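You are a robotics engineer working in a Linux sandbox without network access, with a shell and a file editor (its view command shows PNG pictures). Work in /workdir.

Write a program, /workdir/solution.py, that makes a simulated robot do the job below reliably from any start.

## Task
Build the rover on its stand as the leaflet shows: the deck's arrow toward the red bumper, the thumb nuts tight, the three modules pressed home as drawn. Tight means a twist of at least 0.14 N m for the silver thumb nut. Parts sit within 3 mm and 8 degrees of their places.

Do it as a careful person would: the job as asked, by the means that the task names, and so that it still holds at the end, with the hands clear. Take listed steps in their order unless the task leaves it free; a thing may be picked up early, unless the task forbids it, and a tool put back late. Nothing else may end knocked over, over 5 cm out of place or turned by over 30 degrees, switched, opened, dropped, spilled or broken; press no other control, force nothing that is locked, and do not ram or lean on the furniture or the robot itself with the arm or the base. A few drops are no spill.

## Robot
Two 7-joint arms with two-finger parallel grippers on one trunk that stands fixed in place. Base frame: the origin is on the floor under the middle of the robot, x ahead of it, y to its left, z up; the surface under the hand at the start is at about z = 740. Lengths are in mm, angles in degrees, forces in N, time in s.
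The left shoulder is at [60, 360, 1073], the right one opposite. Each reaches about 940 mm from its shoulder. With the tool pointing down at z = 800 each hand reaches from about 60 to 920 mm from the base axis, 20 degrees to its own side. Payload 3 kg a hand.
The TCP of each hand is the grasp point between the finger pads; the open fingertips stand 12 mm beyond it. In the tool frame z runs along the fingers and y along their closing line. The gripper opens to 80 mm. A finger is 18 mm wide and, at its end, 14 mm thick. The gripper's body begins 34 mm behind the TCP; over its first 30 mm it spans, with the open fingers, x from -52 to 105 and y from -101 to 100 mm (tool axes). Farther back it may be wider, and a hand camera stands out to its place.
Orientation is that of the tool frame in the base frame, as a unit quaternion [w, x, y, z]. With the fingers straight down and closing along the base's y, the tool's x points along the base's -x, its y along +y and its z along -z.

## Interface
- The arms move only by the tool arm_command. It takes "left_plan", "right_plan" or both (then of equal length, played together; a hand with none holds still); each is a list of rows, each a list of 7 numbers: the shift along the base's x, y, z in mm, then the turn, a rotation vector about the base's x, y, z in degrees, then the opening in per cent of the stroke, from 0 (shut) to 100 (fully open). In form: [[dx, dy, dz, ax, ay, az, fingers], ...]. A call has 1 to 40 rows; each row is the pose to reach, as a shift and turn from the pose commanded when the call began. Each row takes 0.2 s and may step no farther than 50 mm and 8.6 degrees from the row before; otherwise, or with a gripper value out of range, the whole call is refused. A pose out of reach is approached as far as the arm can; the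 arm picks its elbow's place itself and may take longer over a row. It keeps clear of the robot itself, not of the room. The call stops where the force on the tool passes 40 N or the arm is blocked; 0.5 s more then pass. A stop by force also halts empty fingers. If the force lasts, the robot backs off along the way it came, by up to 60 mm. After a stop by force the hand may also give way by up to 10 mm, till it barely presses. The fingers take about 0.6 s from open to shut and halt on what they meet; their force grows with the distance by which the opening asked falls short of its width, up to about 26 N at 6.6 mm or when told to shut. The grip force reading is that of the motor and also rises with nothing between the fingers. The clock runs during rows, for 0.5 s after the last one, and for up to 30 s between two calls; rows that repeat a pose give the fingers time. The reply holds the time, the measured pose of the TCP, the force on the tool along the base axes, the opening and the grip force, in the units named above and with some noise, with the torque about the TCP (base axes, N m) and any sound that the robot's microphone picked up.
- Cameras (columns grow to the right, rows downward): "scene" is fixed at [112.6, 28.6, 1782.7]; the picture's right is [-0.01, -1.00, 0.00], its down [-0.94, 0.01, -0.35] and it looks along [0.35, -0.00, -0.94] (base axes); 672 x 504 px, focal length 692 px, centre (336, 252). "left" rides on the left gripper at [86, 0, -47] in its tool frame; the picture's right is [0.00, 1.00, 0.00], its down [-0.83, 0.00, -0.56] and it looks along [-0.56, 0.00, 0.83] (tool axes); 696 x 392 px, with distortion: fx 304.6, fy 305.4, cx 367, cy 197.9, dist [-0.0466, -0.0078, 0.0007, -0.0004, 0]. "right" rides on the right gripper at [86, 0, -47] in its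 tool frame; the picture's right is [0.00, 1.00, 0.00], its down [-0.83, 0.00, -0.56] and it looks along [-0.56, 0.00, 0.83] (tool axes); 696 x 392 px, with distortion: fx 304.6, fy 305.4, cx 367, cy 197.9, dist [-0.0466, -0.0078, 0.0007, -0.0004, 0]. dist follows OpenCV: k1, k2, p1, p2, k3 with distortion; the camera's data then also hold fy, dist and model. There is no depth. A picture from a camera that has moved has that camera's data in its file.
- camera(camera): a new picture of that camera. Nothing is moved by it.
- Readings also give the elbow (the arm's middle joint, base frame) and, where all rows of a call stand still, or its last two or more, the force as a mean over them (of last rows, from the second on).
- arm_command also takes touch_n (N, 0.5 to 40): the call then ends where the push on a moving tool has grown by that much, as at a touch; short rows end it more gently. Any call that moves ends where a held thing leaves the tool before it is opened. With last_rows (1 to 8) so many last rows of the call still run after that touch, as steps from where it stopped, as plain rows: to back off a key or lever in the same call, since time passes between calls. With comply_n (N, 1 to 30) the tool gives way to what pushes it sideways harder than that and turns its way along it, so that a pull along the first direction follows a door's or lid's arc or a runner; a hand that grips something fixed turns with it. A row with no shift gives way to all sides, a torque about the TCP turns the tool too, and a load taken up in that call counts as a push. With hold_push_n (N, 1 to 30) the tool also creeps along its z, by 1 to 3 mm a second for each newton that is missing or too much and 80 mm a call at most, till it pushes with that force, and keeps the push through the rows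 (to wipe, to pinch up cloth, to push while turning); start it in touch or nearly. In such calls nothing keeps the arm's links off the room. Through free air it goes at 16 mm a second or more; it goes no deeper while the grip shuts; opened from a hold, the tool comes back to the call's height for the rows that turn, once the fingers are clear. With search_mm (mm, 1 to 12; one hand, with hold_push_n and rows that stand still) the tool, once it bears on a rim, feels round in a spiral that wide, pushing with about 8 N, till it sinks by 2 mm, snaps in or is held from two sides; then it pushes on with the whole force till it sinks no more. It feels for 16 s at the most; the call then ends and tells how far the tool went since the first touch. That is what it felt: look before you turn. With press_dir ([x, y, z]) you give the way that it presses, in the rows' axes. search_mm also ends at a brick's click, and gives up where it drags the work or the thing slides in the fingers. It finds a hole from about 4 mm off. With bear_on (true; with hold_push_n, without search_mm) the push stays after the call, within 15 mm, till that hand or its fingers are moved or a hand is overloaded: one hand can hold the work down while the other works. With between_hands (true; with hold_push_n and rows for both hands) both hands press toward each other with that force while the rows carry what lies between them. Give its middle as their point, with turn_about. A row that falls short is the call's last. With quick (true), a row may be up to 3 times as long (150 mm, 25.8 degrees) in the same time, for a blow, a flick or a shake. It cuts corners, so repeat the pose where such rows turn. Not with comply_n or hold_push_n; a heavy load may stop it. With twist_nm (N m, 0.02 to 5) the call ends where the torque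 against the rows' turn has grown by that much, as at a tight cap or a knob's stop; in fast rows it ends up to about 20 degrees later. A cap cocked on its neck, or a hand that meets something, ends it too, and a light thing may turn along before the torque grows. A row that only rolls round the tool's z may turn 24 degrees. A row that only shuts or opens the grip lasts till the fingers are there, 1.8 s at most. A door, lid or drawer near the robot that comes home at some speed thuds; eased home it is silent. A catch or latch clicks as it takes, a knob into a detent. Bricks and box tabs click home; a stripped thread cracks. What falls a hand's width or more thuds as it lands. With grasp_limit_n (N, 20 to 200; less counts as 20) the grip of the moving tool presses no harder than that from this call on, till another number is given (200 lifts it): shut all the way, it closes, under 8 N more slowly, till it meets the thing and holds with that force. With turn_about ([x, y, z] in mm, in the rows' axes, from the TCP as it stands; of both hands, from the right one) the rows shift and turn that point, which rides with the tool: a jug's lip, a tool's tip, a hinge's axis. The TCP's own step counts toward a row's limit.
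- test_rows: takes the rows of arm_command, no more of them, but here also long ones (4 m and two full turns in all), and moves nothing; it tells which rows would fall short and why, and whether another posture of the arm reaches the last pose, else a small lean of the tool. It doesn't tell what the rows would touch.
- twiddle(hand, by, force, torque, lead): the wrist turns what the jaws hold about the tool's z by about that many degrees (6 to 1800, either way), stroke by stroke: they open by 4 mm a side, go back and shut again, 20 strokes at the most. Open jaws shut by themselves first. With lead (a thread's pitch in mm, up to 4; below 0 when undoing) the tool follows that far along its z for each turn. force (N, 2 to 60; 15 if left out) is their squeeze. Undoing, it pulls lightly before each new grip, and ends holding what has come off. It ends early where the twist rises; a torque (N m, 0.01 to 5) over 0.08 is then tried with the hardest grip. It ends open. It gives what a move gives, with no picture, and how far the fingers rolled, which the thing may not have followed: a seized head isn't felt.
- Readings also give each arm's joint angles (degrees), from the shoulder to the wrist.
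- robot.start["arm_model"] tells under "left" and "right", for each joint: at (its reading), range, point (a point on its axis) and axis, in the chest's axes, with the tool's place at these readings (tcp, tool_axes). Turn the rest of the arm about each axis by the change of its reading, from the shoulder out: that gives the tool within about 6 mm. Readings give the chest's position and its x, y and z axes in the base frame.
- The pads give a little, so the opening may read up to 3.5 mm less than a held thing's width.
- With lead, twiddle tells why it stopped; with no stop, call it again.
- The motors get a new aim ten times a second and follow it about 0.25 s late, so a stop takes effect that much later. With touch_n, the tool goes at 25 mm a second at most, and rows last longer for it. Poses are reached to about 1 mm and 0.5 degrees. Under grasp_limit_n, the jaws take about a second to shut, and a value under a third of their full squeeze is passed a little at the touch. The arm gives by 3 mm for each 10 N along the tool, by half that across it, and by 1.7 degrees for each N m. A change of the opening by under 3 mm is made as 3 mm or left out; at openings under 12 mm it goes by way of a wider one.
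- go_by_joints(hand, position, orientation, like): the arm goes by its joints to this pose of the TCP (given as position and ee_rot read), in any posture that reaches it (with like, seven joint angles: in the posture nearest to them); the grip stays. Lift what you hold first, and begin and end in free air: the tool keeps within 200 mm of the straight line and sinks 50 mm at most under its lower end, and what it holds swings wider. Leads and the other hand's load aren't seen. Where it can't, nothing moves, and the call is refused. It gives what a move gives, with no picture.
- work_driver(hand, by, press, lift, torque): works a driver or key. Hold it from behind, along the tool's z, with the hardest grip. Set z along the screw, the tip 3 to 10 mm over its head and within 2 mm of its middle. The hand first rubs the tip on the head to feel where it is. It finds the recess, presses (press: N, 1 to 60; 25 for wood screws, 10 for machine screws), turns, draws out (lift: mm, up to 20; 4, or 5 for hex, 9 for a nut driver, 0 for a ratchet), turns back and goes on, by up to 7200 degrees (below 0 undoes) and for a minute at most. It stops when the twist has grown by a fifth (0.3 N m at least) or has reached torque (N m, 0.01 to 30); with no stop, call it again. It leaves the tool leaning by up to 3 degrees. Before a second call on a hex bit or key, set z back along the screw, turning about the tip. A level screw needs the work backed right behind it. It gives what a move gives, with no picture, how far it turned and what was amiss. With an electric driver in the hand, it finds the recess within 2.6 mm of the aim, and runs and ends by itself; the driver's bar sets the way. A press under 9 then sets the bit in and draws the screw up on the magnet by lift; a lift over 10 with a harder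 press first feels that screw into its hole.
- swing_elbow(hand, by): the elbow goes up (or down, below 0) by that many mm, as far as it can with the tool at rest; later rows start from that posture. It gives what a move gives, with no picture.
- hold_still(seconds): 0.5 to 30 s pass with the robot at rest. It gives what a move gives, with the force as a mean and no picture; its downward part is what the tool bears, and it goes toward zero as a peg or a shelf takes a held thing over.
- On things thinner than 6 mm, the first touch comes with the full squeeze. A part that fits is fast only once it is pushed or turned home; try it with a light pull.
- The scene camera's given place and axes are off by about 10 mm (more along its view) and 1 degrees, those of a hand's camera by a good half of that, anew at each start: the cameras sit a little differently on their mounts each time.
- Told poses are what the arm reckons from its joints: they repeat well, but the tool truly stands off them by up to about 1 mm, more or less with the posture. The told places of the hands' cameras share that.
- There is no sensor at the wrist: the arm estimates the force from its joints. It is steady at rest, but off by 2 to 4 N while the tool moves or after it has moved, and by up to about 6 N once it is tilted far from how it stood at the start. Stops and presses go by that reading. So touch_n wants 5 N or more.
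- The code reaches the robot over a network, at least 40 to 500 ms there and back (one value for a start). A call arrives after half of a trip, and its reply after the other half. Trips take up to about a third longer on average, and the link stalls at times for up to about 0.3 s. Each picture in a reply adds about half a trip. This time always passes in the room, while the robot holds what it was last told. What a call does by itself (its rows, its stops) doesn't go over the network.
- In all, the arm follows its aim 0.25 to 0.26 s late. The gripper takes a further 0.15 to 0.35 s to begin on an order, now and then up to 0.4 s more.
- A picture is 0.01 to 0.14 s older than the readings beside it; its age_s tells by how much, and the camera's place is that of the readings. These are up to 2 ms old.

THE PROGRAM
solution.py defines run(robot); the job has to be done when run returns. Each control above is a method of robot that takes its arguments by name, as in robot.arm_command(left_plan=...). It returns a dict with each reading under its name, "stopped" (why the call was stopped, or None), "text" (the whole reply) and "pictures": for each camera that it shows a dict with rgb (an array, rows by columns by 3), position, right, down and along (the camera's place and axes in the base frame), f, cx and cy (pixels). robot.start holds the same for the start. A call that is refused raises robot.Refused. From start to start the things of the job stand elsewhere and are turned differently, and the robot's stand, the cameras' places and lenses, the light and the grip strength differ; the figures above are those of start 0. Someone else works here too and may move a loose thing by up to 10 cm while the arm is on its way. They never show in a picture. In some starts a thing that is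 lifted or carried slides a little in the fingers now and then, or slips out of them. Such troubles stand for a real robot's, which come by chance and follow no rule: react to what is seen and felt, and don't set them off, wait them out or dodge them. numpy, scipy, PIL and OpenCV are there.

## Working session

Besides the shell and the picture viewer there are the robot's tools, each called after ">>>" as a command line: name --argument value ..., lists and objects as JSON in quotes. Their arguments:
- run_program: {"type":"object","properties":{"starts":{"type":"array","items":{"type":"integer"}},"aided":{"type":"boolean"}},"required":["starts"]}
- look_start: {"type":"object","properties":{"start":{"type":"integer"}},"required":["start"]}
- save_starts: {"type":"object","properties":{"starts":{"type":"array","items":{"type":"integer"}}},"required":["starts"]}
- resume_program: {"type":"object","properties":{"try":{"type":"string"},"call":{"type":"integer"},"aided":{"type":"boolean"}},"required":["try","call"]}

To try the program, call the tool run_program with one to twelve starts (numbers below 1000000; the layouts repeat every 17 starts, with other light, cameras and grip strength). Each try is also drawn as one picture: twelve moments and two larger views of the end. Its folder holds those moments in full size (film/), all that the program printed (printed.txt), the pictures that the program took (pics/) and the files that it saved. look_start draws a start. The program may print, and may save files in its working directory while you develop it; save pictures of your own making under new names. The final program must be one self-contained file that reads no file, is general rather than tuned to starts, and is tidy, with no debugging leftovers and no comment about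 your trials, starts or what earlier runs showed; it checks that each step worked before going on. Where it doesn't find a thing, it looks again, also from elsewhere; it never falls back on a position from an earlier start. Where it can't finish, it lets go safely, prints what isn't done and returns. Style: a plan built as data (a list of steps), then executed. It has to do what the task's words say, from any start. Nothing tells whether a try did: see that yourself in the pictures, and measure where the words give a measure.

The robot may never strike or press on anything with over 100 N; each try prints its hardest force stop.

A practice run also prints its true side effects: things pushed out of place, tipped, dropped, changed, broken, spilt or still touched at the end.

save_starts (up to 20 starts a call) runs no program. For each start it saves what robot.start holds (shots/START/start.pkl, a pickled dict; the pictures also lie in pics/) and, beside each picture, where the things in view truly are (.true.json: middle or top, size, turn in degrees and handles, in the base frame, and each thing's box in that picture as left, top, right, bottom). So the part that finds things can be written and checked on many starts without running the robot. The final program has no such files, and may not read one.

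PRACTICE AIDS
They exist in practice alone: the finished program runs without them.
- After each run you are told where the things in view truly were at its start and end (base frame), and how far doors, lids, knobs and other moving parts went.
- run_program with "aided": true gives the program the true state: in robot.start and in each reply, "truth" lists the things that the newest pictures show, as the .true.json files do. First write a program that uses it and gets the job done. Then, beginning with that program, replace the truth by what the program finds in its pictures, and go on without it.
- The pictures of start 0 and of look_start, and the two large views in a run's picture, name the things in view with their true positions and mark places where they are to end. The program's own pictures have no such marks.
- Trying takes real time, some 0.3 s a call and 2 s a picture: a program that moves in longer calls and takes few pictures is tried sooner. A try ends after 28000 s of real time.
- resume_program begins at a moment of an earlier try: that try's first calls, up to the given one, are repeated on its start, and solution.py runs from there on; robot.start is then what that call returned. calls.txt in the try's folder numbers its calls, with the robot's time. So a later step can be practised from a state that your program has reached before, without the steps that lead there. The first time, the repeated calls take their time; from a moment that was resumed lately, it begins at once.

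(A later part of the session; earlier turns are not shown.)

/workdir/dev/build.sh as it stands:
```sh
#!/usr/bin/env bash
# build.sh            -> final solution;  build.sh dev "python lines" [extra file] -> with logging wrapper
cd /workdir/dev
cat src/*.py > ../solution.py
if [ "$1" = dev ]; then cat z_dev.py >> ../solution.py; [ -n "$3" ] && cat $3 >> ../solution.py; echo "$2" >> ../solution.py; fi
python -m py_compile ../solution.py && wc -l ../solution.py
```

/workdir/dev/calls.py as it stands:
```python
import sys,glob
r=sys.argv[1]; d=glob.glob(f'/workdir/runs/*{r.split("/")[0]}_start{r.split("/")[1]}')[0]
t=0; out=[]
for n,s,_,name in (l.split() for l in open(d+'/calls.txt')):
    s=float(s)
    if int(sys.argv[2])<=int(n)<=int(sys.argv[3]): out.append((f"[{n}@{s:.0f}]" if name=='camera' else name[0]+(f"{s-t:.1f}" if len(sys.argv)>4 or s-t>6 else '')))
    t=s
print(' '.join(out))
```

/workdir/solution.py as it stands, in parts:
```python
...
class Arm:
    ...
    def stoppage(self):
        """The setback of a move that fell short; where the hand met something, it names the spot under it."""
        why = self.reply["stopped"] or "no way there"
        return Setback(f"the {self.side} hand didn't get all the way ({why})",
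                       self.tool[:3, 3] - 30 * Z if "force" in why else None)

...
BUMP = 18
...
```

```bash
cd /workdir/dev; ls ../runs | tail -3; grep -v " fit \|settle\| look" ../runs/044_start863/log.txt | ./F 130 | sed -n 1,75p
```

```text
043_start865
043_start866
044_start863
#77 STEP 2 make room round the chassis sim 0 real 60 cpu 1
#77 TAKE thumb nut (-6.8,-64.0,13.4 t3) left c2.0 w21 op35/35 15/15 -> (-130.0,-145.0,14.1 t0)
#78 . go_ l 0 [450.4, -129.0, 856.7] F [-2.0, 1.5, -0.5] op 80.0 0.2
#79 . arm l 3 [450.2, -128.4, 832.5] F [-1.3, 0.6, 0.6] op 80.0 0.0
#82 . arm l 2 [450.2, -128.4, 832.7] F [-1.4, 0.8, 0.4] op 34.9 0.0
#83 . arm l 2 [450.1, -128.5, 862.2] F [-1.5, 1.4, -2.0] op 34.9 0.0
#84 . go_ l 0 [432.0, -108.3, 861.9] F [-1.7, 1.7, -1.8] op 34.9 0.0
#85 . arm l 5 [432.1, -109.0, 814.4] F [-1.1, 0.7, 0.7] op 34.9 0.0
#87 confirm thumb nut 0.64/0.91 -0.4 0.3 0.0 0.5 -0.5 -0.4
#87 confirm thumb nut 0.62/0.84 -0.2 -0.0 -0.3 -0.0 -0.0 -0.2
#87 refind -0.6 0.3 0.3 0.3 2.6 -0.0
#88 . arm l 6 [439.5, -110.2, 785.7] F [-1.5, 1.4, 0.0] op 34.9 0.1
#89 . arm l 5 [444.8, -110.4, 766.0] F [-1.9, 1.0, 0.7] op 34.9 0.2
#90 . arm l 2 [444.9, -110.3, 766.2] F [-2.0, 1.0, 0.3] op 20.5 42.8
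#91 . arm l 4 [444.6, -110.5, 774.2] F [-1.3, 1.9, -1.7] op 20.5 42.9
#92 . arm l 2 [444.2, -110.2, 789.5] F [-0.9, 2.1, -1.5] op 20.5 43.1
#93 . arm l 4 [444.6, -110.1, 862.1] F [-1.8, 1.9, -3.5] op 20.5 43.0
#94 . go_ l 0 [393.4, 32.8, 861.6] F [-0.5, -0.7, -1.2] op 20.2 42.5
#95 . arm l 6 [393.8, 33.2, 825.8] F [-0.8, 0.5, -1.4] op 20.2 42.8
#95 NOTE ["stopped in row 4 (left hand): the force on the tool changed by as much as was asked; the commanded pose now lies on the
#95 PRINT make room round the chassis: the left hand didn't get all the way (stopped in row 4 (left hand): the force on the tool c
#98 held -1.2 0.1 0.2 0.0 -5.5 0.0
#99 . arm l 2 [392.7, 32.6, 834.3] F [-1.7, 0.3, -2.8] op 20.2 42.4
#100 . go_ l 0 [525.3, 72.2, 834.7] F [-1.2, 0.4, -1.3] op 20.2 43.1
#101 . arm l 3 [525.5, 72.4, 810.0] F [-0.5, -0.1, 0.3] op 20.2 43.5
#103 held -0.0 -0.1 0.2 -0.0 -0.0 0.0
#104 . arm l 6 [525.9, 72.1, 788.6] F [-0.9, -0.5, 0.7] op 20.2 43.1
#105 . arm l 2 [525.8, 72.1, 788.1] F [-1.2, -0.6, 0.9] op 34.2 0.1
#106 . arm l 6 [526.2, 80.2, 837.6] F [-1.2, 0.0, -0.9] op 34.2 0.2
#107 . go_ l 0 [399.7, 399.7, 1200.0] F [0.3, 0.2, -0.8] op 34.2 0.1
#108 . go_ r 0 [444.2, -123.9, 956.4] F [0.0, 1.6, -0.2] op 80.0 0.0
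#111 . go_ r 0 [472.3, -130.2, 953.0] F [-0.7, 1.7, -0.2] op 80.0 0.1
#114 . go_ r 0 [490.9, -55.6, 936.2] F [-1.6, 0.8, -0.9] op 80.0 0.1
#117 . go_ r 0 [393.8, 42.4, 913.8] F [-1.6, 1.4, -0.6] op 80.0 0.1
#120 . go_ r 0 [401.8, 27.9, 914.0] F [-1.4, 0.2, -1.0] op 80.0 0.1
#123 . go_ r 0 [385.0, 28.1, 913.5] F [0.3, 1.5, -1.7] op 80.0 0.1
#125 confirm wheel drive -0.80/0.06 0.2 -0.6 0.3 -2.7 2.1 -0.9
#125 identify [-117.1 -128.2 40. ] wheel drive 1.35/0.76 (-123.1,-125.3,32.5 t89)
#125 STEP 3 place the rear left wheel drive sim 178 real 160 cpu 20
#125 TAKE wheel drive (-210.3,70.7,22.1 t16) right c1.3 w40 op54/49 16/0 -> (-84.0,26.0,52.7 t0)
#126 . go_ r 0 [588.3, 57.8, 841.2] F [-0.4, 0.6, -2.0] op 80.0 0.0
#129 . arm r 2 [588.0, 58.0, 841.4] F [-0.8, 0.9, -1.7] op 54.1 0.1
#130 . go_ r 0 [556.8, 96.8, 841.4] F [1.6, 1.7, -0.1] op 54.1 0.0
#131 . arm r 3 [556.3, 96.6, 817.5] F [1.9, 1.5, 0.9] op 54.1 0.0
#133 confirm wheel drive 1.11/0.77 0.3 -0.3 1.3 -0.5 -0.5 -0.2
#133 confirm wheel drive 0.92/0.33 -0.2 -0.5 -1.4 -0.0 0.0 0.3
#133 refind 0.3 -0.3 1.3 -0.5 -0.5 -0.2
#134 . arm r 6 [564.7, 94.8, 790.2] F [1.1, -0.4, 0.3] op 54.1 0.1
#135 . arm r 5 [569.0, 93.7, 770.5] F [1.1, -0.3, 0.0] op 54.1 0.1
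#136 . arm r 1 [569.9, 94.0, 771.5] F [0.5, 0.2, -0.6] op 54.1 0.1
#137 . arm r 2 [569.8, 94.0, 771.4] F [0.5, 0.4, -0.3] op 39.0 42.5
#138 . arm r 4 [570.2, 94.6, 779.2] F [0.0, 0.4, -1.5] op 39.0 43.5
#139 . arm r 2 [569.4, 94.1, 793.9] F [-0.2, 2.1, -1.0] op 39.0 42.5
#140 . arm r 4 [569.5, 93.8, 866.5] F [1.2, 0.2, 0.8] op 39.0 42.5
#141 . go_ r 0 [527.0, -33.9, 866.5] F [-0.5, 1.5, -0.6] op 39.0 42.8
#142 . arm r 5 [527.0, -33.7, 820.6] F [-1.9, -0.7, -0.4] op 39.0 42.7
#144 held -0.1 0.1 0.3 -0.1 0.0 0.0
#144 seat -0.3 -0.1 0.6 0.0 -0.0 0.0
#145 . arm r 3 [527.3, -33.5, 811.1] F [-1.3, 0.9, -1.4] op 39.0 42.3
#146 . arm r 2 [527.2, -33.6, 807.9] F [-1.7, 1.2, -0.7] op 39.0 42.5
#147 . arm r 2 [527.3, -33.5, 805.4] F [-1.9, 0.9, -0.7] op 39.0 43.4
#148 . arm r 2 [527.3, -33.6, 803.7] F [-1.6, 1.4, -0.8] op 39.0 43.0
#149 . arm r 2 [527.4, -33.5, 803.5] F [-1.1, 1.4, 1.8] op 39.0 42.7
#150 . arm r 2 [527.5, -33.4, 803.4] F [-1.9, 0.6, 4.6] op 39.0 43.3
#151 . arm r 2 [527.6, -33.4, 803.4] F [-2.5, 0.3, 6.5] op 39.0 43.8
#151 sink wheel drive above 0.1 (-84.5,26.1,53.0 t0) F [-2.5 0.3 6.5]
#152 . arm r 3 [527.5, -33.5, 803.5] F [-1.3, 1.3, 0.6] op 39.0 42.8
#153 . arm r 2 [527.5, -33.5, 803.5] F [-1.4, 1.0, -0.6] op 49.3 0.1
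#154 . arm r 6 [527.1, -33.7, 853.1] F [-0.4, -0.4, -1.4] op 49.3 0.0
#156 seat 0.0 0.0 0.8 0.0 -0.0 0.0
#156 confirm wheel drive 1.24/0.87 -0.2 -0.4 0.1 0.0 -0.1 -0.0
#156 STEP 4 place the front left wheel drive sim 221 real 206 cpu 23
#156 TAKE wheel drive (-316.0,105.8,17.2 t37) left c2.0 w40 op54/49 37/0 -> (84.0,26.0,52.7 t0)
#157 . arm r 2 [527.4, -33.6, 865.4] F [-0.8, 0.4, -0.7] op 49.3 0.0
#158 . go_ r 0 [399.8, -400.6, 1200.1] F [-0.1, 0.5, -1.2] op 49.3 0.0
```

```bash
cd /workdir/dev; bash build.sh; python lint.py; rm -rf src_045; cp -r src src_045; md5sum ../solution.py; grep -c "development wrapper\|pickle\|open(" ../solution.py
```

```text
2519 ../solution.py

74b983462dee04fe75150668dc608266  ../solution.py
0
```

>>> run_program --starts '[1020,1021,1023,1024,1025,1028,1029,1030,1032,1033,1034,1035]'

```text
start 1020: the program ran to its end; ended at 2062 s after 1320 calls; force stops 0; side effects: none; picture: runs/045_start1020/film.png
truly, at the start (base frame, mm): wheel drive middle [543.0, 297.0, 768.0], turned -74.0 degrees; wheel drive middle [450.0, 284.0, 768.0], turned -122.0 degrees; wheel drive middle [660.0, 140.0, 763.0], turned -35.0 degrees; wheel drive middle [426.0, 184.0, 768.0], turned 38.0 degrees; rover battery middle [467.0, 25.0, 757.0], turned -18.0 degrees; deck spacer middle [371.0, -132.0, 760.0], turned -82.0 degrees; deck spacer middle [627.0, -137.0, 760.0], turned -90.0 degrees; deck spacer middle [478.0, -243.0, 760.0], turned -12.0 degrees; deck spacer middle [693.0, -418.0, 752.0], turned 34.0 degrees; rover deck middle [578.0, -323.0, 781.0], turned -90.0 degrees; silver thumb nut middle [352.0, 109.0, 750.0], turned 91.0 degrees; silver thumb nut middle [405.0, -285.0, 754.0], turned -3.0 degrees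; silver thumb nut middle [427.0, -137.0, 754.0], turned -80.0 degrees; silver thumb nut middle [500.0, -105.0, 754.0], turned 88.0 degrees; motor driver middle [494.0, -294.0, 757.0], turned 31.0 degrees; rover controller middle [483.0, -177.0, 754.0], turned -7.0 degrees
truly, at the end (base frame, mm): wheel drive middle [593.0, -151.0, 793.0], turned 90.0 degrees; wheel drive middle [524.0, -151.0, 793.0], turned -90.0 degrees; wheel drive middle [524.0, 17.0, 793.0], turned -90.0 degrees; wheel drive middle [592.0, 17.0, 793.0], turned 90.0 degrees; deck spacer middle [522.0, -28.0, 794.0], turned -79.0 degrees; deck spacer middle [523.0, -108.0, 794.0], turned -24.0 degrees; rover deck middle [558.0, -68.0, 827.0], turned -90.0 degrees; silver thumb nut middle [522.0, -28.0, 815.0], turned 169.0 degrees; silver thumb nut middle [522.0, -108.0, 815.0], turned 101.0 degrees; silver thumb nut middle [594.0, -28.0, 815.0], turned -64.0 degrees; silver thumb nut middle [594.0, -108.0, 815.0], turned 168.0 degrees; motor driver middle [559.0, 10.0, 820.0], turned -90.0 degrees; rover controller middle [558.0, -148.0, 817.0], turned -90.0 degrees; range sensor middle [558.0, -69.0, 856.0], turned -90.0 degrees
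place the front right wheel drive: the wheel drive didn't come up
place the rear right thumb nut: the right hand didn't get all the way (stopped (right hand): the held thing left the tool; the commanded pose is now the measured one)
place the controller: the controller isn't where it was
The rover is built.

start 1021: the program ran to its end; ended at 2497 s after 1618 calls; force stops 1, the hardest at 40 N; side effects: none; picture: runs/045_start1021/film.png
truly, at the start (base frame, mm): wheel drive middle [355.0, 272.0, 781.0], turned -90.0 degrees; wheel drive middle [301.0, 444.0, 768.0], turned 50.0 degrees; wheel drive middle [402.0, 384.0, 768.0], turned 32.0 degrees; wheel drive middle [538.0, 383.0, 768.0], turned 176.0 degrees; rover battery middle [369.0, 139.0, 757.0], turned -163.0 degrees; deck spacer middle [273.0, -15.0, 760.0], turned 30.0 degrees; deck spacer middle [404.0, -242.0, 760.0], turned -59.0 degrees; deck spacer middle [400.0, -100.0, 760.0], turned -116.0 degrees; deck spacer middle [393.0, -296.0, 760.0], turned 68.0 degrees; rover deck middle [478.0, -173.0, 781.0], turned -90.0 degrees; silver thumb nut middle [291.0, -69.0, 754.0], turned 15.0 degrees; silver thumb nut middle [257.0, 83.0, 750.0], turned 58.0 degrees; silver thumb nut middle [255.0, 201.0, 748.0], turned 147.0 degrees; silver thumb nut middle [255.0, -233.0, 748.0], turned -149.0 degrees; motor driver middle [334.0, -143.0, 758.0], turned -79.0 degrees; rover controller middle [331.0, -7.0, 754.0], turned -24.0 degrees
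truly, at the end (base frame, mm): wheel drive middle [492.0, 166.0, 793.0], turned 91.0 degrees; wheel drive middle [425.0, -3.0, 793.0], turned -90.0 degrees; wheel drive middle [424.0, 166.0, 793.0], turned -90.0 degrees; wheel drive middle [492.0, -2.0, 793.0], turned 90.0 degrees; deck spacer middle [422.0, 122.0, 794.0], turned -128.0 degrees; deck spacer middle [422.0, 42.0, 794.0], turned -63.0 degrees; rover deck middle [458.0, 82.0, 827.0], turned -90.0 degrees; silver thumb nut middle [494.0, 122.0, 815.0], turned -8.0 degrees; silver thumb nut middle [422.0, 122.0, 815.0], turned 6.0 degrees; silver thumb nut middle [494.0, 42.0, 815.0], turned 126.0 degrees; silver thumb nut middle [422.0, 42.0, 815.0], turned -176.0 degrees; motor driver middle [458.0, 160.0, 821.0], turned -90.0 degrees; rover controller middle [458.0, 2.0, 817.0], turned -89.0 degrees; range sensor middle [458.0, 80.0, 856.0], turned -90.0 degrees
place the front right wheel drive: the wheel drive sits badly in the fingers
place the front right wheel drive: the left hand didn't get all the way (stopped in row 4 (left hand): the held thing left the tool; the commanded pose is now the measured one)
place the front right wheel drive: the left hand didn't get all the way (stopped in row 4 (left hand): the held thing left the tool; the commanded pose is now the measured one)
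place the front right wheel drive: the left hand didn't get all the way (stopped (left hand): the held thing left the tool; the commanded pose is now the measured one)
place the controller: the controller isn't where it was
place the controller: the jaws missed the controller
The rover is built.

start 1023: the program ran to its end; ended at 2193 s after 1307 calls; force stops 0; side effects: none; picture: runs/045_start1023/film.png
truly, at the start (base frame, mm): wheel drive middle [555.0, 222.0, 781.0], turned -91.0 degrees; wheel drive middle [536.0, 398.0, 768.0], turned -26.0 degrees; wheel drive middle [616.0, 205.0, 773.0], turned 145.0 degrees; wheel drive middle [650.0, 357.0, 768.0], turned -161.0 degrees; rover battery middle [749.0, 265.0, 757.0], turned 57.0 degrees; deck spacer middle [468.0, 168.0, 760.0], turned -83.0 degrees; deck spacer middle [531.0, -244.0, 760.0], turned 66.0 degrees; deck spacer middle [546.0, -298.0, 760.0], turned 132.0 degrees; deck spacer middle [756.0, -20.0, 746.0], turned -84.0 degrees; rover deck middle [678.0, -223.0, 781.0], turned -90.0 degrees; silver thumb nut middle [594.0, 5.0, 754.0], turned -16.0 degrees; silver thumb nut middle [555.0, -2.0, 754.0], turned -9.0 degrees; silver thumb nut middle [451.0, -309.0, 750.0], turned -88.0 degrees; silver thumb nut middle [465.0, 92.0, 754.0], turned 42.0 degrees; motor driver middle [740.0, -85.0, 758.0], turned 109.0 degrees; rover controller middle [536.0, -413.0, 746.0], turned 118.0 degrees
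truly, at the end (base frame, mm): wheel drive middle [692.0, 116.0, 793.0], turned 90.0 degrees; wheel drive middle [624.0, 116.0, 793.0], turned -90.0 degrees; wheel drive middle [624.0, -52.0, 793.0], turned -90.0 degrees; wheel drive middle [692.0, -52.0, 793.0], turned 90.0 degrees; deck spacer middle [622.0, 72.0, 794.0], turned 91.0 degrees; deck spacer middle [623.0, -8.0, 794.0], turned 45.0 degrees; rover deck middle [658.0, 32.0, 827.0], turned -90.0 degrees; silver thumb nut middle [622.0, 72.0, 815.0], turned 45.0 degrees; silver thumb nut middle [694.0, -8.0, 815.0], turned 81.0 degrees; silver thumb nut middle [622.0, -8.0, 815.0], turned -175.0 degrees; silver thumb nut middle [694.0, 72.0, 815.0], turned -118.0 degrees; motor driver middle [658.0, 110.0, 821.0], turned -89.0 degrees; rover controller middle [660.0, -48.0, 817.0], turned -90.0 degrees; range sensor middle [658.0, 31.0, 856.0], turned -90.0 degrees
place the range sensor: the range sensor lies otherwise than it seemed
The rover is built.

start 1024: the program ran to its end; ended at 2024 s after 1228 calls; force stops 0; side effects: none; picture: runs/045_start1024/film.png
truly, at the start (base frame, mm): wheel drive middle [365.0, 252.0, 768.0], turned -5.0 degrees; wheel drive middle [339.0, 338.0, 768.0], turned 81.0 degrees; wheel drive middle [617.0, 409.0, 763.0], turned -69.0 degrees; wheel drive middle [535.0, 313.0, 771.0], turned 76.0 degrees; rover battery middle [409.0, 128.0, 757.0], turned -46.0 degrees; deck spacer middle [359.0, -20.0, 760.0], turned 176.0 degrees; deck spacer middle [426.0, -169.0, 760.0], turned 53.0 degrees; deck spacer middle [605.0, -27.0, 746.0], turned 93.0 degrees; deck spacer middle [389.0, -186.0, 760.0], turned -161.0 degrees; rover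 deck middle [528.0, -173.0, 781.0], turned -90.0 degrees; silver thumb nut middle [307.0, 106.0, 750.0], turned -90.0 degrees; silver thumb nut middle [302.0, -19.0, 750.0], turned -90.0 degrees; silver thumb nut middle [306.0, -103.0, 749.0], turned -92.0 degrees; silver thumb nut middle [342.0, -233.0, 754.0], turned -131.0 degrees; motor driver middle [408.0, -237.0, 757.0], turned -60.0 degrees; rover controller middle [388.0, -373.0, 746.0], turned 176.0 degrees
truly, at the end (base frame, mm): wheel drive middle [474.0, 166.0, 793.0], turned -90.0 degrees; wheel drive middle [473.0, -2.0, 793.0], turned -90.0 degrees; wheel drive middle [541.0, -2.0, 793.0], turned 90.0 degrees; wheel drive middle [542.0, 166.0, 793.0], turned 90.0 degrees; rover deck middle [507.0, 83.0, 827.0], turned -90.0 degrees; silver thumb nut middle [472.0, 122.0, 815.0], turned 157.0 degrees; silver thumb nut middle [472.0, 42.0, 815.0], turned -97.0 degrees; silver thumb nut middle [544.0, 122.0, 815.0], turned -102.0 degrees; silver thumb nut middle [544.0, 42.0, 815.0], turned 149.0 degrees; motor driver middle [507.0, 160.0, 821.0], turned -90.0 degrees; rover controller middle [508.0, 2.0, 817.0], turned -90.0 degrees; range sensor middle [507.0, 81.0, 857.0], turned -90.0 degrees
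The rover is built.

start 1025: the program ran to its end; ended at 2136 s after 1099 calls; force stops 0; side effects: none; picture: runs/045_start1025/film.png
truly, at the start (base frame, mm): wheel drive middle [573.0, 289.0, 768.0], turned 59.0 degrees; wheel drive middle [469.0, 164.0, 768.0], turned 134.0 degrees; wheel drive middle [510.0, 34.0, 768.0], turned -141.0 degrees; wheel drive middle [721.0, 130.0, 763.0], turned -77.0 degrees; rover battery middle [430.0, -58.0, 757.0], turned -73.0 degrees; deck spacer middle [420.0, -177.0, 760.0], turned 1.0 degrees; deck spacer middle [504.0, -330.0, 760.0], turned -33.0 degrees; deck spacer middle [527.0, -247.0, 760.0], turned 69.0 degrees; deck spacer middle [626.0, -447.0, 760.0], turned -179.0 degrees; rover deck middle [628.0, -323.0, 781.0], turned -90.0 degrees; silver thumb nut middle [401.0, 151.0, 750.0], turned -86.0 degrees; silver thumb nut middle [417.0, -125.0, 754.0], turned -113.0 degrees; silver thumb nut middle [466.0, -279.0, 754.0], turned -13.0 degrees; silver thumb nut middle [414.0, 106.0, 754.0], turned -169.0 degrees; motor driver middle [555.0, -298.0, 757.0], turned 19.0 degrees; rover controller middle [730.0, -189.0, 746.0], turned -129.0 degrees
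truly, at the end (base frame, mm): wheel drive middle [574.0, 16.0, 793.0], turned -89.0 degrees; wheel drive middle [642.0, 16.0, 793.0], turned 90.0 degrees; wheel drive middle [642.0, -152.0, 793.0], turned 90.0 degrees; wheel drive middle [574.0, -153.0, 793.0], turned -89.0 degrees; rover battery middle [608.0, -68.0, 793.0], turned -89.0 degrees; deck spacer middle [572.0, -28.0, 794.0], turned 145.0 degrees; deck spacer middle [643.0, -29.0, 794.0], turned 37.0 degrees; rover deck middle [608.0, -68.0, 827.0], turned -90.0 degrees; silver thumb nut middle [572.0, -108.0, 815.0], turned -149.0 degrees; silver thumb nut middle [644.0, -28.0, 815.0], turned -174.0 degrees; silver thumb nut middle [644.0, -108.0, 815.0], turned -118.0 degrees; silver thumb nut middle [572.0, -28.0, 815.0], turned -121.0 degrees; motor driver middle [608.0, 10.0, 820.0], turned -90.0 degrees; rover controller middle [608.0, -148.0, 817.0], turned -90.0 degrees; range sensor middle [608.0, -70.0, 856.0], turned -90.0 degrees
The rover is built.

start 1028: the program ran to its end; ended at 1943 s after 1177 calls; force stops 1, the hardest at 88 N; side effects: none; picture: runs/045_start1028/film.png
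truly, at the start (base frame, mm): wheel drive middle [357.0, 211.0, 768.0], turned -12.0 degrees; wheel drive middle [367.0, 274.0, 768.0], turned -90.0 degrees; wheel drive middle [475.0, 160.0, 773.0], turned 115.0 degrees; wheel drive middle [587.0, 215.0, 768.0], turned 174.0 degrees; rover battery middle [334.0, 58.0, 757.0], turned -33.0 degrees; deck spacer middle [335.0, -268.0, 760.0], turned -162.0 degrees; deck spacer middle [585.0, -154.0, 760.0], turned -8.0 degrees; deck spacer middle [448.0, -319.0, 760.0], turned -92.0 degrees; deck spacer middle [443.0, -185.0, 760.0], turned 148.0 degrees; rover deck middle [528.0, -273.0, 781.0], turned -90.0 degrees; silver thumb nut middle [351.0, -150.0, 754.0], turned -3.0 degrees; silver thumb nut middle [375.0, -13.0, 754.0], turned 26.0 degrees; silver thumb nut middle [321.0, -321.0, 754.0], turned 53.0 degrees; silver thumb nut middle [322.0, -213.0, 754.0], turned -122.0 degrees; motor driver middle [377.0, -311.0, 757.0], turned -172.0 degrees; rover controller middle [602.0, -94.0, 752.0], turned 107.0 degrees
truly, at the end (base frame, mm): wheel drive middle [473.0, 66.0, 793.0], turned -90.0 degrees; wheel drive middle [542.0, -101.0, 793.0], turned 90.0 degrees; wheel drive middle [474.0, -102.0, 793.0], turned -90.0 degrees; wheel drive middle [541.0, 67.0, 793.0], turned 90.0 degrees; deck spacer middle [472.0, 22.0, 794.0], turned 106.0 degrees; deck spacer middle [471.0, -58.0, 794.0], turned 10.0 degrees; rover deck middle [508.0, -18.0, 827.0], turned -90.0 degrees; silver thumb nut middle [544.0, -58.0, 815.0], turned 24.0 degrees; silver thumb nut middle [543.0, 22.0, 815.0], turned 28.0 degrees; silver thumb nut middle [472.0, -58.0, 815.0], turned -36.0 degrees; silver thumb nut middle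 [471.0, 22.0, 815.0], turned 138.0 degrees; motor driver middle [508.0, 60.0, 821.0], turned -90.0 degrees; rover controller middle [509.0, -98.0, 817.0], turned -90.0 degrees; range sensor middle [508.0, -20.0, 856.0], turned -90.0 degrees
place the front right wheel drive: the wheel drive lies otherwise than it seemed
The rover is built.

start 1029: the program ran to its end; ended at 1695 s after 1165 calls; force stops 0; side effects: none; picture: runs/045_start1029/film.png
truly, at the start (base frame, mm): wheel drive middle [403.0, 203.0, 768.0], turned -93.0 degrees; wheel drive middle [658.0, 217.0, 763.0], turned -42.0 degrees; wheel drive middle [574.0, 183.0, 773.0], turned -99.0 degrees; wheel drive middle [521.0, 407.0, 768.0], turned 9.0 degrees; rover battery middle [398.0, 104.0, 757.0], turned -26.0 degrees; deck spacer middle [364.0, -170.0, 760.0], turned -138.0 degrees; deck spacer middle [489.0, -46.0, 760.0], turned 30.0 degrees; deck spacer middle [437.0, -210.0, 760.0], turned 59.0 degrees; deck spacer middle [433.0, -145.0, 760.0], turned -158.0 degrees; rover deck middle [578.0, -223.0, 781.0], turned -90.0 degrees; silver thumb nut middle [620.0, 16.0, 754.0], turned -76.0 degrees; silver thumb nut middle [355.0, -271.0, 748.0], turned -90.0 degrees; silver thumb nut middle [357.0, -40.0, 750.0], turned 153.0 degrees; silver thumb nut middle [357.0, -312.0, 750.0], turned 93.0 degrees; motor driver middle [498.0, -177.0, 758.0], turned 30.0 degrees; rover controller middle [464.0, -253.0, 758.0], turned -90.0 degrees
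truly, at the end (base frame, mm): wheel drive middle [591.0, 115.0, 793.0], turned 90.0 degrees; wheel drive middle [524.0, 115.0, 793.0], turned -90.0 degrees; wheel drive middle [524.0, -53.0, 793.0], turned -90.0 degrees; wheel drive middle [591.0, -53.0, 793.0], turned 90.0 degrees; deck spacer middle [522.0, -9.0, 794.0], turned 68.0 degrees; deck spacer middle [522.0, 72.0, 794.0], turned 60.0 degrees; rover deck middle [558.0, 31.0, 827.0], turned -90.0 degrees; silver thumb nut middle [594.0, -9.0, 815.0], turned -136.0 degrees; silver thumb nut middle [522.0, 71.0, 815.0], turned -130.0 degrees; silver thumb nut middle [594.0, 71.0, 815.0], turned 161.0 degrees; silver thumb nut middle [522.0, -9.0, 815.0], turned -125.0 degrees; motor driver middle [558.0, 109.0, 820.0], turned -90.0 degrees; rover controller middle [559.0, -49.0, 817.0], turned -90.0 degrees; range sensor middle [558.0, 30.0, 856.0], turned -90.0 degrees
The rover is built.

start 1030: the program ran to its end; ended at 1956 s after 1119 calls; force stops 0; side effects: none; picture: runs/045_start1030/film.png
truly, at the start (base frame, mm): wheel drive middle [379.0, 148.0, 768.0], turned 77.0 degrees; wheel drive middle [687.0, 156.0, 765.0], turned -62.0 degrees; wheel drive middle [558.0, 133.0, 768.0], turned -110.0 degrees; wheel drive middle [647.0, 323.0, 763.0], turned -74.0 degrees; rover battery middle [446.0, 12.0, 757.0], turned -78.0 degrees; deck spacer middle [373.0, 42.0, 760.0], turned -154.0 degrees; deck spacer middle [634.0, -114.0, 760.0], turned 69.0 degrees; deck spacer middle [501.0, -202.0, 760.0], turned -169.0 degrees; deck spacer middle [736.0, -298.0, 752.0], turned 60.0 degrees; rover deck middle [578.0, -273.0, 781.0], turned -90.0 degrees; silver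 thumb nut middle [351.0, -21.0, 750.0], turned 69.0 degrees; silver thumb nut middle [405.0, -301.0, 754.0], turned 150.0 degrees; silver thumb nut middle [355.0, -143.0, 748.0], turned -67.0 degrees; silver thumb nut middle [418.0, -86.0, 754.0], turned 146.0 degrees; motor driver middle [495.0, -452.0, 750.0], turned -18.0 degrees; rover controller middle [507.0, -271.0, 754.0], turned 168.0 degrees
truly, at the end (base frame, mm): wheel drive middle [593.0, -102.0, 793.0], turned 90.0 degrees; wheel drive middle [525.0, -103.0, 793.0], turned -90.0 degrees; wheel drive middle [591.0, 66.0, 793.0], turned 91.0 degrees; wheel drive middle [524.0, 65.0, 793.0], turned -89.0 degrees; rover battery middle [558.0, -18.0, 792.0], turned 90.0 degrees; deck spacer middle [522.0, 21.0, 794.0], turned -153.0 degrees; deck spacer middle [594.0, 22.0, 794.0], turned -14.0 degrees; deck spacer middle [594.0, -58.0, 794.0], turned 170.0 degrees; deck spacer middle [522.0, -59.0, 794.0], turned -7.0 degrees; rover deck middle [558.0, -19.0, 827.0], turned -90.0 degrees; silver thumb nut middle [522.0, -59.0, 815.0], turned 1.0 degrees; silver thumb nut middle [522.0, 21.0, 815.0], turned 5.0 degrees; silver thumb nut middle [594.0, -58.0, 815.0], turned -152.0 degrees; silver thumb nut middle [594.0, 22.0, 815.0], turned 129.0 degrees; motor driver middle [558.0, 59.0, 821.0], turned -90.0 degrees; rover controller middle [559.0, -99.0, 817.0], turned -90.0 degrees
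The rover is built.

start 1032: the program ran to its end; ended at 2600 s after 1407 calls; force stops 0; side effects: none; picture: runs/045_start1032/film.png
truly, at the start (base frame, mm): wheel drive middle [419.0, 30.0, 768.0], turned 109.0 degrees; wheel drive middle [538.0, 214.0, 780.0], turned -104.0 degrees; wheel drive middle [587.0, 87.0, 774.0], turned -76.0 degrees; wheel drive middle [630.0, 229.0, 768.0], turned 176.0 degrees; rover battery middle [650.0, 129.0, 756.0], turned -166.0 degrees; deck spacer middle [658.0, -99.0, 746.0], turned -93.0 degrees; deck spacer middle [641.0, -169.0, 760.0], turned 170.0 degrees; deck spacer middle [655.0, -371.0, 746.0], turned -92.0 degrees; deck spacer middle [677.0, -131.0, 752.0], turned -87.0 degrees; rover deck middle [578.0, -323.0, 781.0], turned -90.0 degrees; silver thumb nut middle [376.0, -157.0, 754.0], turned 129.0 degrees; silver thumb nut middle [352.0, 127.0, 750.0], turned 97.0 degrees; silver thumb nut middle [364.0, -336.0, 754.0], turned 12.0 degrees; silver thumb nut middle [366.0, -374.0, 754.0], turned 177.0 degrees; motor driver middle [463.0, -476.0, 750.0], turned -13.0 degrees; rover controller middle [487.0, -224.0, 754.0], turned -108.0 degrees
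truly, at the end (base frame, mm): wheel drive middle [591.0, 16.0, 793.0], turned 90.0 degrees; wheel drive middle [590.0, -152.0, 793.0], turned 90.0 degrees; wheel drive middle [522.0, -152.0, 793.0], turned -90.0 degrees; wheel drive middle [523.0, 16.0, 793.0], turned -90.0 degrees; rover battery middle [556.0, -68.0, 793.0], turned 90.0 degrees; deck spacer middle [520.0, -27.0, 794.0], turned -79.0 degrees; deck spacer middle [592.0, -28.0, 794.0], turned -120.0 degrees; deck spacer middle [520.0, -108.0, 794.0], turned 39.0 degrees; deck spacer middle [592.0, -108.0, 794.0], turned -28.0 degrees; rover deck middle [557.0, -68.0, 827.0], turned -90.0 degrees; silver thumb nut middle [592.0, -28.0, 815.0], turned 41.0 degrees; silver thumb nut middle [520.0, -28.0, 815.0], turned 169.0 degrees; silver thumb nut middle [520.0, -108.0, 815.0], turned -155.0 degrees; silver thumb nut middle [592.0, -108.0, 815.0], turned -65.0 degrees; motor driver middle [556.0, 10.0, 821.0], turned -90.0 degrees; rover controller middle [558.0, -148.0, 817.0], turned -90.0 degrees
make room round the chassis: the spacer lies otherwise than it seemed
place the rear right spacer: the right hand didn't get all the way (stopped in row 5 (right hand): the held thing left the tool; the commanded pose is now the measured one)
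place the rear right spacer: the spacer lies otherwise than it seemed
place the front left thumb nut: the thumb nut isn't where it was
The rover is built.

start 1033: the program ran to its end; ended at 1945 s after 1297 calls; force stops 0; side effects: none; picture: runs/045_start1033/film.png
truly, at the start (base frame, mm): wheel drive middle [586.0, 91.0, 765.0], turned 79.0 degrees; wheel drive middle [376.0, 195.0, 768.0], turned -119.0 degrees; wheel drive middle [383.0, 86.0, 779.0], turned -132.0 degrees; wheel drive middle [607.0, 197.0, 763.0], turned -84.0 degrees; rover battery middle [333.0, -66.0, 757.0], turned -1.0 degrees; deck spacer middle [318.0, -231.0, 760.0], turned -110.0 degrees; deck spacer middle [625.0, -184.0, 752.0], turned 121.0 degrees; deck spacer middle [435.0, -486.0, 760.0], turned 32.0 degrees; deck spacer middle [385.0, -231.0, 760.0], turned -58.0 degrees; rover deck middle [528.0, -373.0, 781.0], turned -90.0 degrees; silver thumb nut middle [325.0, -143.0, 754.0], turned -155.0 degrees; silver thumb nut middle [351.0, -347.0, 754.0], turned 68.0 degrees; silver thumb nut middle [444.0, -111.0, 754.0], turned -114.0 degrees; silver thumb nut middle [338.0, -471.0, 754.0], turned 86.0 degrees; motor driver middle [627.0, -389.0, 750.0], turned 33.0 degrees; rover controller middle [481.0, -573.0, 746.0], turned -58.0 degrees
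truly, at the end (base frame, mm): wheel drive middle [541.0, -34.0, 793.0], turned 90.0 degrees; wheel drive middle [474.0, -202.0, 793.0], turned -90.0 degrees; wheel drive middle [542.0, -202.0, 793.0], turned 90.0 degrees; wheel drive middle [473.0, -34.0, 793.0], turned -90.0 degrees; deck spacer middle [472.0, -158.0, 794.0], turned 23.0 degrees; rover deck middle [508.0, -118.0, 827.0], turned -89.0 degrees; silver thumb nut middle [544.0, -78.0, 815.0], turned -166.0 degrees; silver thumb nut middle [544.0, -158.0, 815.0], turned -48.0 degrees; silver thumb nut middle [472.0, -78.0, 815.0], turned 161.0 degrees; silver thumb nut middle [472.0, -158.0, 815.0], turned -99.0 degrees; motor driver middle [507.0, -40.0, 820.0], turned -89.0 degrees; rover controller middle [509.0, -198.0, 817.0], turned -90.0 degrees; range sensor middle [508.0, -119.0, 856.0], turned -90.0 degrees
place the front right thumb nut: the jaws missed the thumb nut
place the controller: the controller lies otherwise than it seemed
place the motor driver: the motor driver lies otherwise than it seemed
place the motor driver: the motor driver lies otherwise than it seemed
The rover is built.

start 1034: the program ran to its end; ended at 3960 s after 2780 calls; force stops 0; side effects: rover controller is still touched; picture: runs/045_start1034/film.png
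truly, at the start (base frame, mm): wheel drive middle [402.0, 200.0, 772.0], turned -10.0 degrees; wheel drive middle [287.0, 41.0, 768.0], turned 133.0 degrees; wheel drive middle [531.0, 225.0, 765.0], turned 75.0 degrees; wheel drive middle [421.0, 350.0, 768.0], turned 101.0 degrees; rover battery middle [280.0, 217.0, 757.0], turned -178.0 degrees; deck spacer middle [324.0, -105.0, 760.0], turned -57.0 degrees; deck spacer middle [582.0, -236.0, 752.0], turned -5.0 degrees; deck spacer middle [563.0, -47.0, 752.0], turned -53.0 degrees; deck spacer middle [463.0, -391.0, 752.0], turned -116.0 degrees; rover deck middle [478.0, -223.0, 781.0], turned -90.0 degrees; silver thumb nut middle [292.0, -165.0, 754.0], turned 108.0 degrees; silver thumb nut middle [539.0, 24.0, 754.0], turned 75.0 degrees; silver thumb nut middle [399.0, 8.0, 754.0], turned -174.0 degrees; silver thumb nut middle [278.0, -277.0, 754.0], turned 126.0 degrees; motor driver middle [351.0, -161.0, 757.0], turned 74.0 degrees; rover controller middle [364.0, -253.0, 758.0], turned -90.0 degrees
truly, at the end (base frame, mm): wheel drive middle [425.0, 116.0, 793.0], turned -89.0 degrees; wheel drive middle [492.0, 116.0, 793.0], turned 90.0 degrees; wheel drive middle [493.0, -52.0, 793.0], turned 90.0 degrees; wheel drive middle [425.0, -52.0, 793.0], turned -90.0 degrees; rover deck middle [458.0, 32.0, 827.0], turned -91.0 degrees; silver thumb nut middle [422.0, 72.0, 815.0], turned -28.0 degrees; silver thumb nut middle [494.0, -8.0, 815.0], turned -67.0 degrees; silver thumb nut middle [494.0, 72.0, 815.0], turned -134.0 degrees; silver thumb nut middle [422.0, -8.0, 815.0], turned 10.0 degrees; motor driver middle [351.0, -161.0, 757.0], turned 74.0 degrees; rover controller middle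 [400.0, -446.0, 1182.0], turned 179.0 degrees; range sensor middle [365.0, 313.0, 779.0], turned -14.0 degrees
make room round the chassis: the range sensor isn't where it was
press the controller: the controller hasn't gone home
press the controller: the controller isn't where it was
press the controller: no controller lies where a hand can take it
press the controller: the right hand didn't get all the way (stopped (right hand): the arm was blocked (hand on something outside); the commanded pose is now the measured one)
press the controller: no controller lies where a hand can take it
press the controller: no controller lies where a hand can take it
press the controller: no controller lies where a hand can take it
press the controller: no controller lies where a hand can take it
press the controller: no controller lies where a hand can take it
press the controller: no controller lies where a hand can take it
press the controller: no controller lies where a hand can take it
press the controller: no controller lies where a hand can take it
press the controller: no controller lies where a hand can take it
press the controller: no controller lies where a hand can take it
Not done: press the controller, place the motor driver, press the motor driver, place the range sensor, press the range sensor, check the rover

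start 1035: the program ran to its end; ended at 2027 s after 1291 calls; force stops 0; side effects: none; picture: runs/045_start1035/film.png
truly, at the start (base frame, mm): wheel drive middle [331.0, 145.0, 768.0], turned 131.0 degrees; wheel drive middle [483.0, 296.0, 768.0], turned 20.0 degrees; wheel drive middle [608.0, 299.0, 763.0], turned -85.0 degrees; wheel drive middle [523.0, 395.0, 768.0], turned -15.0 degrees; rover battery middle [330.0, 302.0, 757.0], turned 150.0 degrees; deck spacer middle [319.0, 87.0, 760.0], turned 3.0 degrees; deck spacer middle [447.0, -130.0, 760.0], turned 144.0 degrees; deck spacer middle [381.0, -113.0, 760.0], turned 163.0 degrees; deck spacer middle [624.0, -128.0, 752.0], turned 71.0 degrees; rover deck middle [528.0, -223.0, 781.0], turned -90.0 degrees; silver thumb nut middle [378.0, 7.0, 754.0], turned -128.0 degrees; silver thumb nut middle [599.0, 28.0, 750.0], turned -94.0 degrees; silver thumb nut middle [325.0, -234.0, 754.0], turned -44.0 degrees; silver thumb nut middle [317.0, 12.0, 754.0], turned -16.0 degrees; motor driver middle [416.0, -43.0, 758.0], turned 81.0 degrees; rover controller middle [410.0, -228.0, 755.0], turned -140.0 degrees
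truly, at the end (base frame, mm): wheel drive middle [542.0, 116.0, 793.0], turned 90.0 degrees; wheel drive middle [474.0, 116.0, 793.0], turned -90.0 degrees; wheel drive middle [474.0, -51.0, 793.0], turned -90.0 degrees; wheel drive middle [542.0, -51.0, 793.0], turned 91.0 degrees; rover battery middle [508.0, 32.0, 793.0], turned 90.0 degrees; deck spacer middle [472.0, 72.0, 794.0], turned 18.0 degrees; deck spacer middle [472.0, -7.0, 794.0], turned -16.0 degrees; rover deck middle [508.0, 33.0, 827.0], turned -90.0 degrees; silver thumb nut middle [544.0, 73.0, 815.0], turned -117.0 degrees; silver thumb nut middle [472.0, 72.0, 815.0], turned 141.0 degrees; silver thumb nut middle [472.0, -8.0, 815.0], turned -82.0 degrees; silver thumb nut middle [544.0, -7.0, 815.0], turned -158.0 degrees; motor driver middle [509.0, 111.0, 820.0], turned -90.0 degrees; rover controller middle [509.0, -47.0, 818.0], turned -90.0 degrees; range sensor middle [508.0, 32.0, 856.0], turned -90.0 degrees
The rover is built.
```

```bash
cd /workdir/dev
cat sheet2.py; ls ../runs/045_start1034/ ../runs/045_start1034/film | head -30; ls ../runs/045_start1034/pics | grep png | wc -l; python calls.py 45/1028 70 420
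```

```text
import sys,glob,os,cv2,numpy as np
r,t0,t1=sys.argv[1],float(sys.argv[2]),float(sys.argv[3]); step=int(sys.argv[4]) if len(sys.argv)>4 else 1
d=glob.glob(f'/workdir/runs/*{r.split("/")[0]}_start{r.split("/")[1]}')[0]
C=[(int(l.split()[0]),float(l.split()[1])) for l in open(d+'/calls.txt') if l.split()[3]=='camera']
fs=sorted((int(os.path.basename(f).split('_')[0]),f) for f in glob.glob(d+'/pics/*.png'))
fs=[(n,f,*c) for (n,f),c in zip([x for x in fs if x[0]],C) if t0<=c[1]<=t1][::step][:24]
ims=[]
for n,f,c,t in fs:
    i=cv2.resize(cv2.imread(f),(400,225),interpolation=cv2.INTER_AREA); i=np.uint8(255*(i/255)**0.8); cv2.putText(i,f'p{n} c{c} {t:.0f}s {os.path.basename(f).split("_")[1][0]}',(4,16),0,0.55,(0,0,255),2); ims.append(i)
while len(ims)%4: ims.append(0*ims[0])
cv2.imwrite('/workdir/v/sheet.jpg',np.vstack([np.hstack(ims[k:k+4]) for k in range(0,len(ims),4)]),[1,88]); print([x[0] for x in fs])
../runs/045_start1034/:
calls.txt
film
film.png
pics
printed.txt
solution.py

../runs/045_start1034/film:
00_0s.png
01_70s.png
02_197s.png
03_394s.png
04_751s.png
05_1029s.png
06_1268s.png
07_1733s.png
08_2380s.png
09_2928s.png
10_3425s.png
11_3960s.png
630
h [71@95] g h [74@99] g h [77@103] g h [80@106] g24.7 h [83@132] a g h [87@140] a a a a a a a a g a h [99@158] a a a a a a a a a a a h [112@173] g h [115@180] g h [118@185] a a a a a a a a g a h [130@207] a a a a a a a a h [140@219] g a h [144@226] g h [147@230] a a a a a a a g a h [158@247] a a a a a a a a h [168@259] g21.7 h [171@283] a g h [175@290] a a a a a a g a h [185@307] a a a g17.4 h [191@332] a g a h [196@338] a a a a a a g a h [206@355] a a a a g a h [214@368] a g a h [219@376] g h [222@381] g7.5 h [225@390] h a g h [230@399] g h [233@406] g h [236@410] g7.5 h [239@420] a g a h [244@426] a a a a a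 a g a h [254@444] a a a a a a a a h [264@456] a g a h [269@467] g h [272@472] a a a a a a a g a h [283@490] a a a a a a a a a h [294@504] g g h [298@514] a a g a h [304@527] a a a a a a a a g a h [316@545] a a a a a a a a a a a a a a a a a a a a a a h [340@573] a g a h [345@582] g h [348@587] a a a a a a a g a h [359@603] a a a a a a a a a a a a a a a a a a a h [380@628] a g a h [385@638] g h [388@644] a a a a a a a g a h [399@662] a a a a a a a a a a a a a a a a a a a a a
```

View /workdir/runs/045_start1034/film.png

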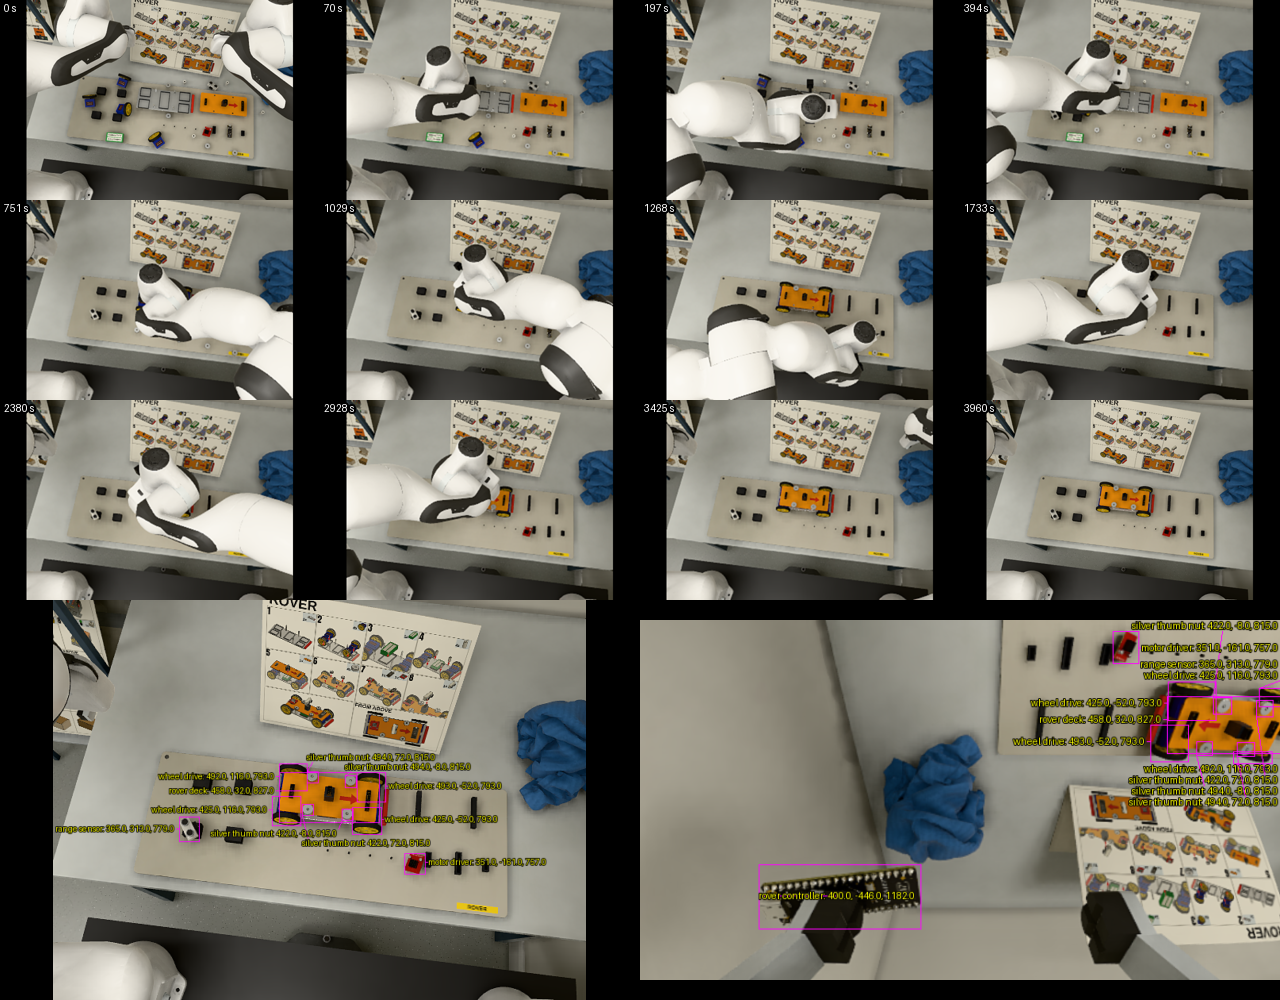

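```bash
cd /workdir/dev; python calls.py 45/1034 900 1300; python sheet2.py 45/1034 1380 1640
```

```text
a a a a a a a a a a a a a a a a a a a a a a a a a a a a a a a a a a a a a a a a a a a a a a a a a a a a a g g h [956@1428] a a h [960@1432] a a a a a a a g a h [971@1447] a a a a a a a a a a a a h [985@1461] a g6.5 a a h [991@1473] a a a a a a a a a a a a a a a a a a a a a a a a a a a a a a a a a a a a a a a a a a a a a a a a a a a a a a a a a a a a a a a a a a a a a a a a a a a g a h [1070@1605] a g h [1074@1612] a a a a a a g a h [1084@1625] a a a a a a a a a a a a a a a a a a a a a a a a a a h [1112@1649] a g h [1116@1654] g h [1119@1659] g h [1122@1663] g g a a a g a a a a a a a a a a a a a a a a a a a a a a h g a a g h [1157@1709] g h [1160@1714] g h [1163@1719] h [1165@1720] h g h [1169@1725] g h [1172@1730] g h [1175@1735] g a a a g a a a a a a a a a a a a a a a a a a a a a a h g a a g h [1209@1775] g h [1212@1780] g h [1215@1784] h [1217@1786] a h [1220@1789] g h [1223@1793] g h [1226@1798] a h [1229@1801] g h [1232@1805] h g h [1236@1810] g h [1239@1815] g h [1242@1819] g h [1245@1822] g h [1248@1827] g h [1251@1831] g h [1254@1834] g6.3 h [1257@1841] g h [1260@1845] g h [1263@1850] g h [1266@1855] g h [1269@1857] g h [1272@1862] g h [1275@1867] g h [1278@1872] g h [1281@1875] g h [1284@1878] g h [1287@1881] g h [1290@1883] g h [1293@1887] g h [1296@1889] g h [1299@1892] g
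[1016, 1020, 1031, 1045, 1051, 1132, 1136, 1146]
```

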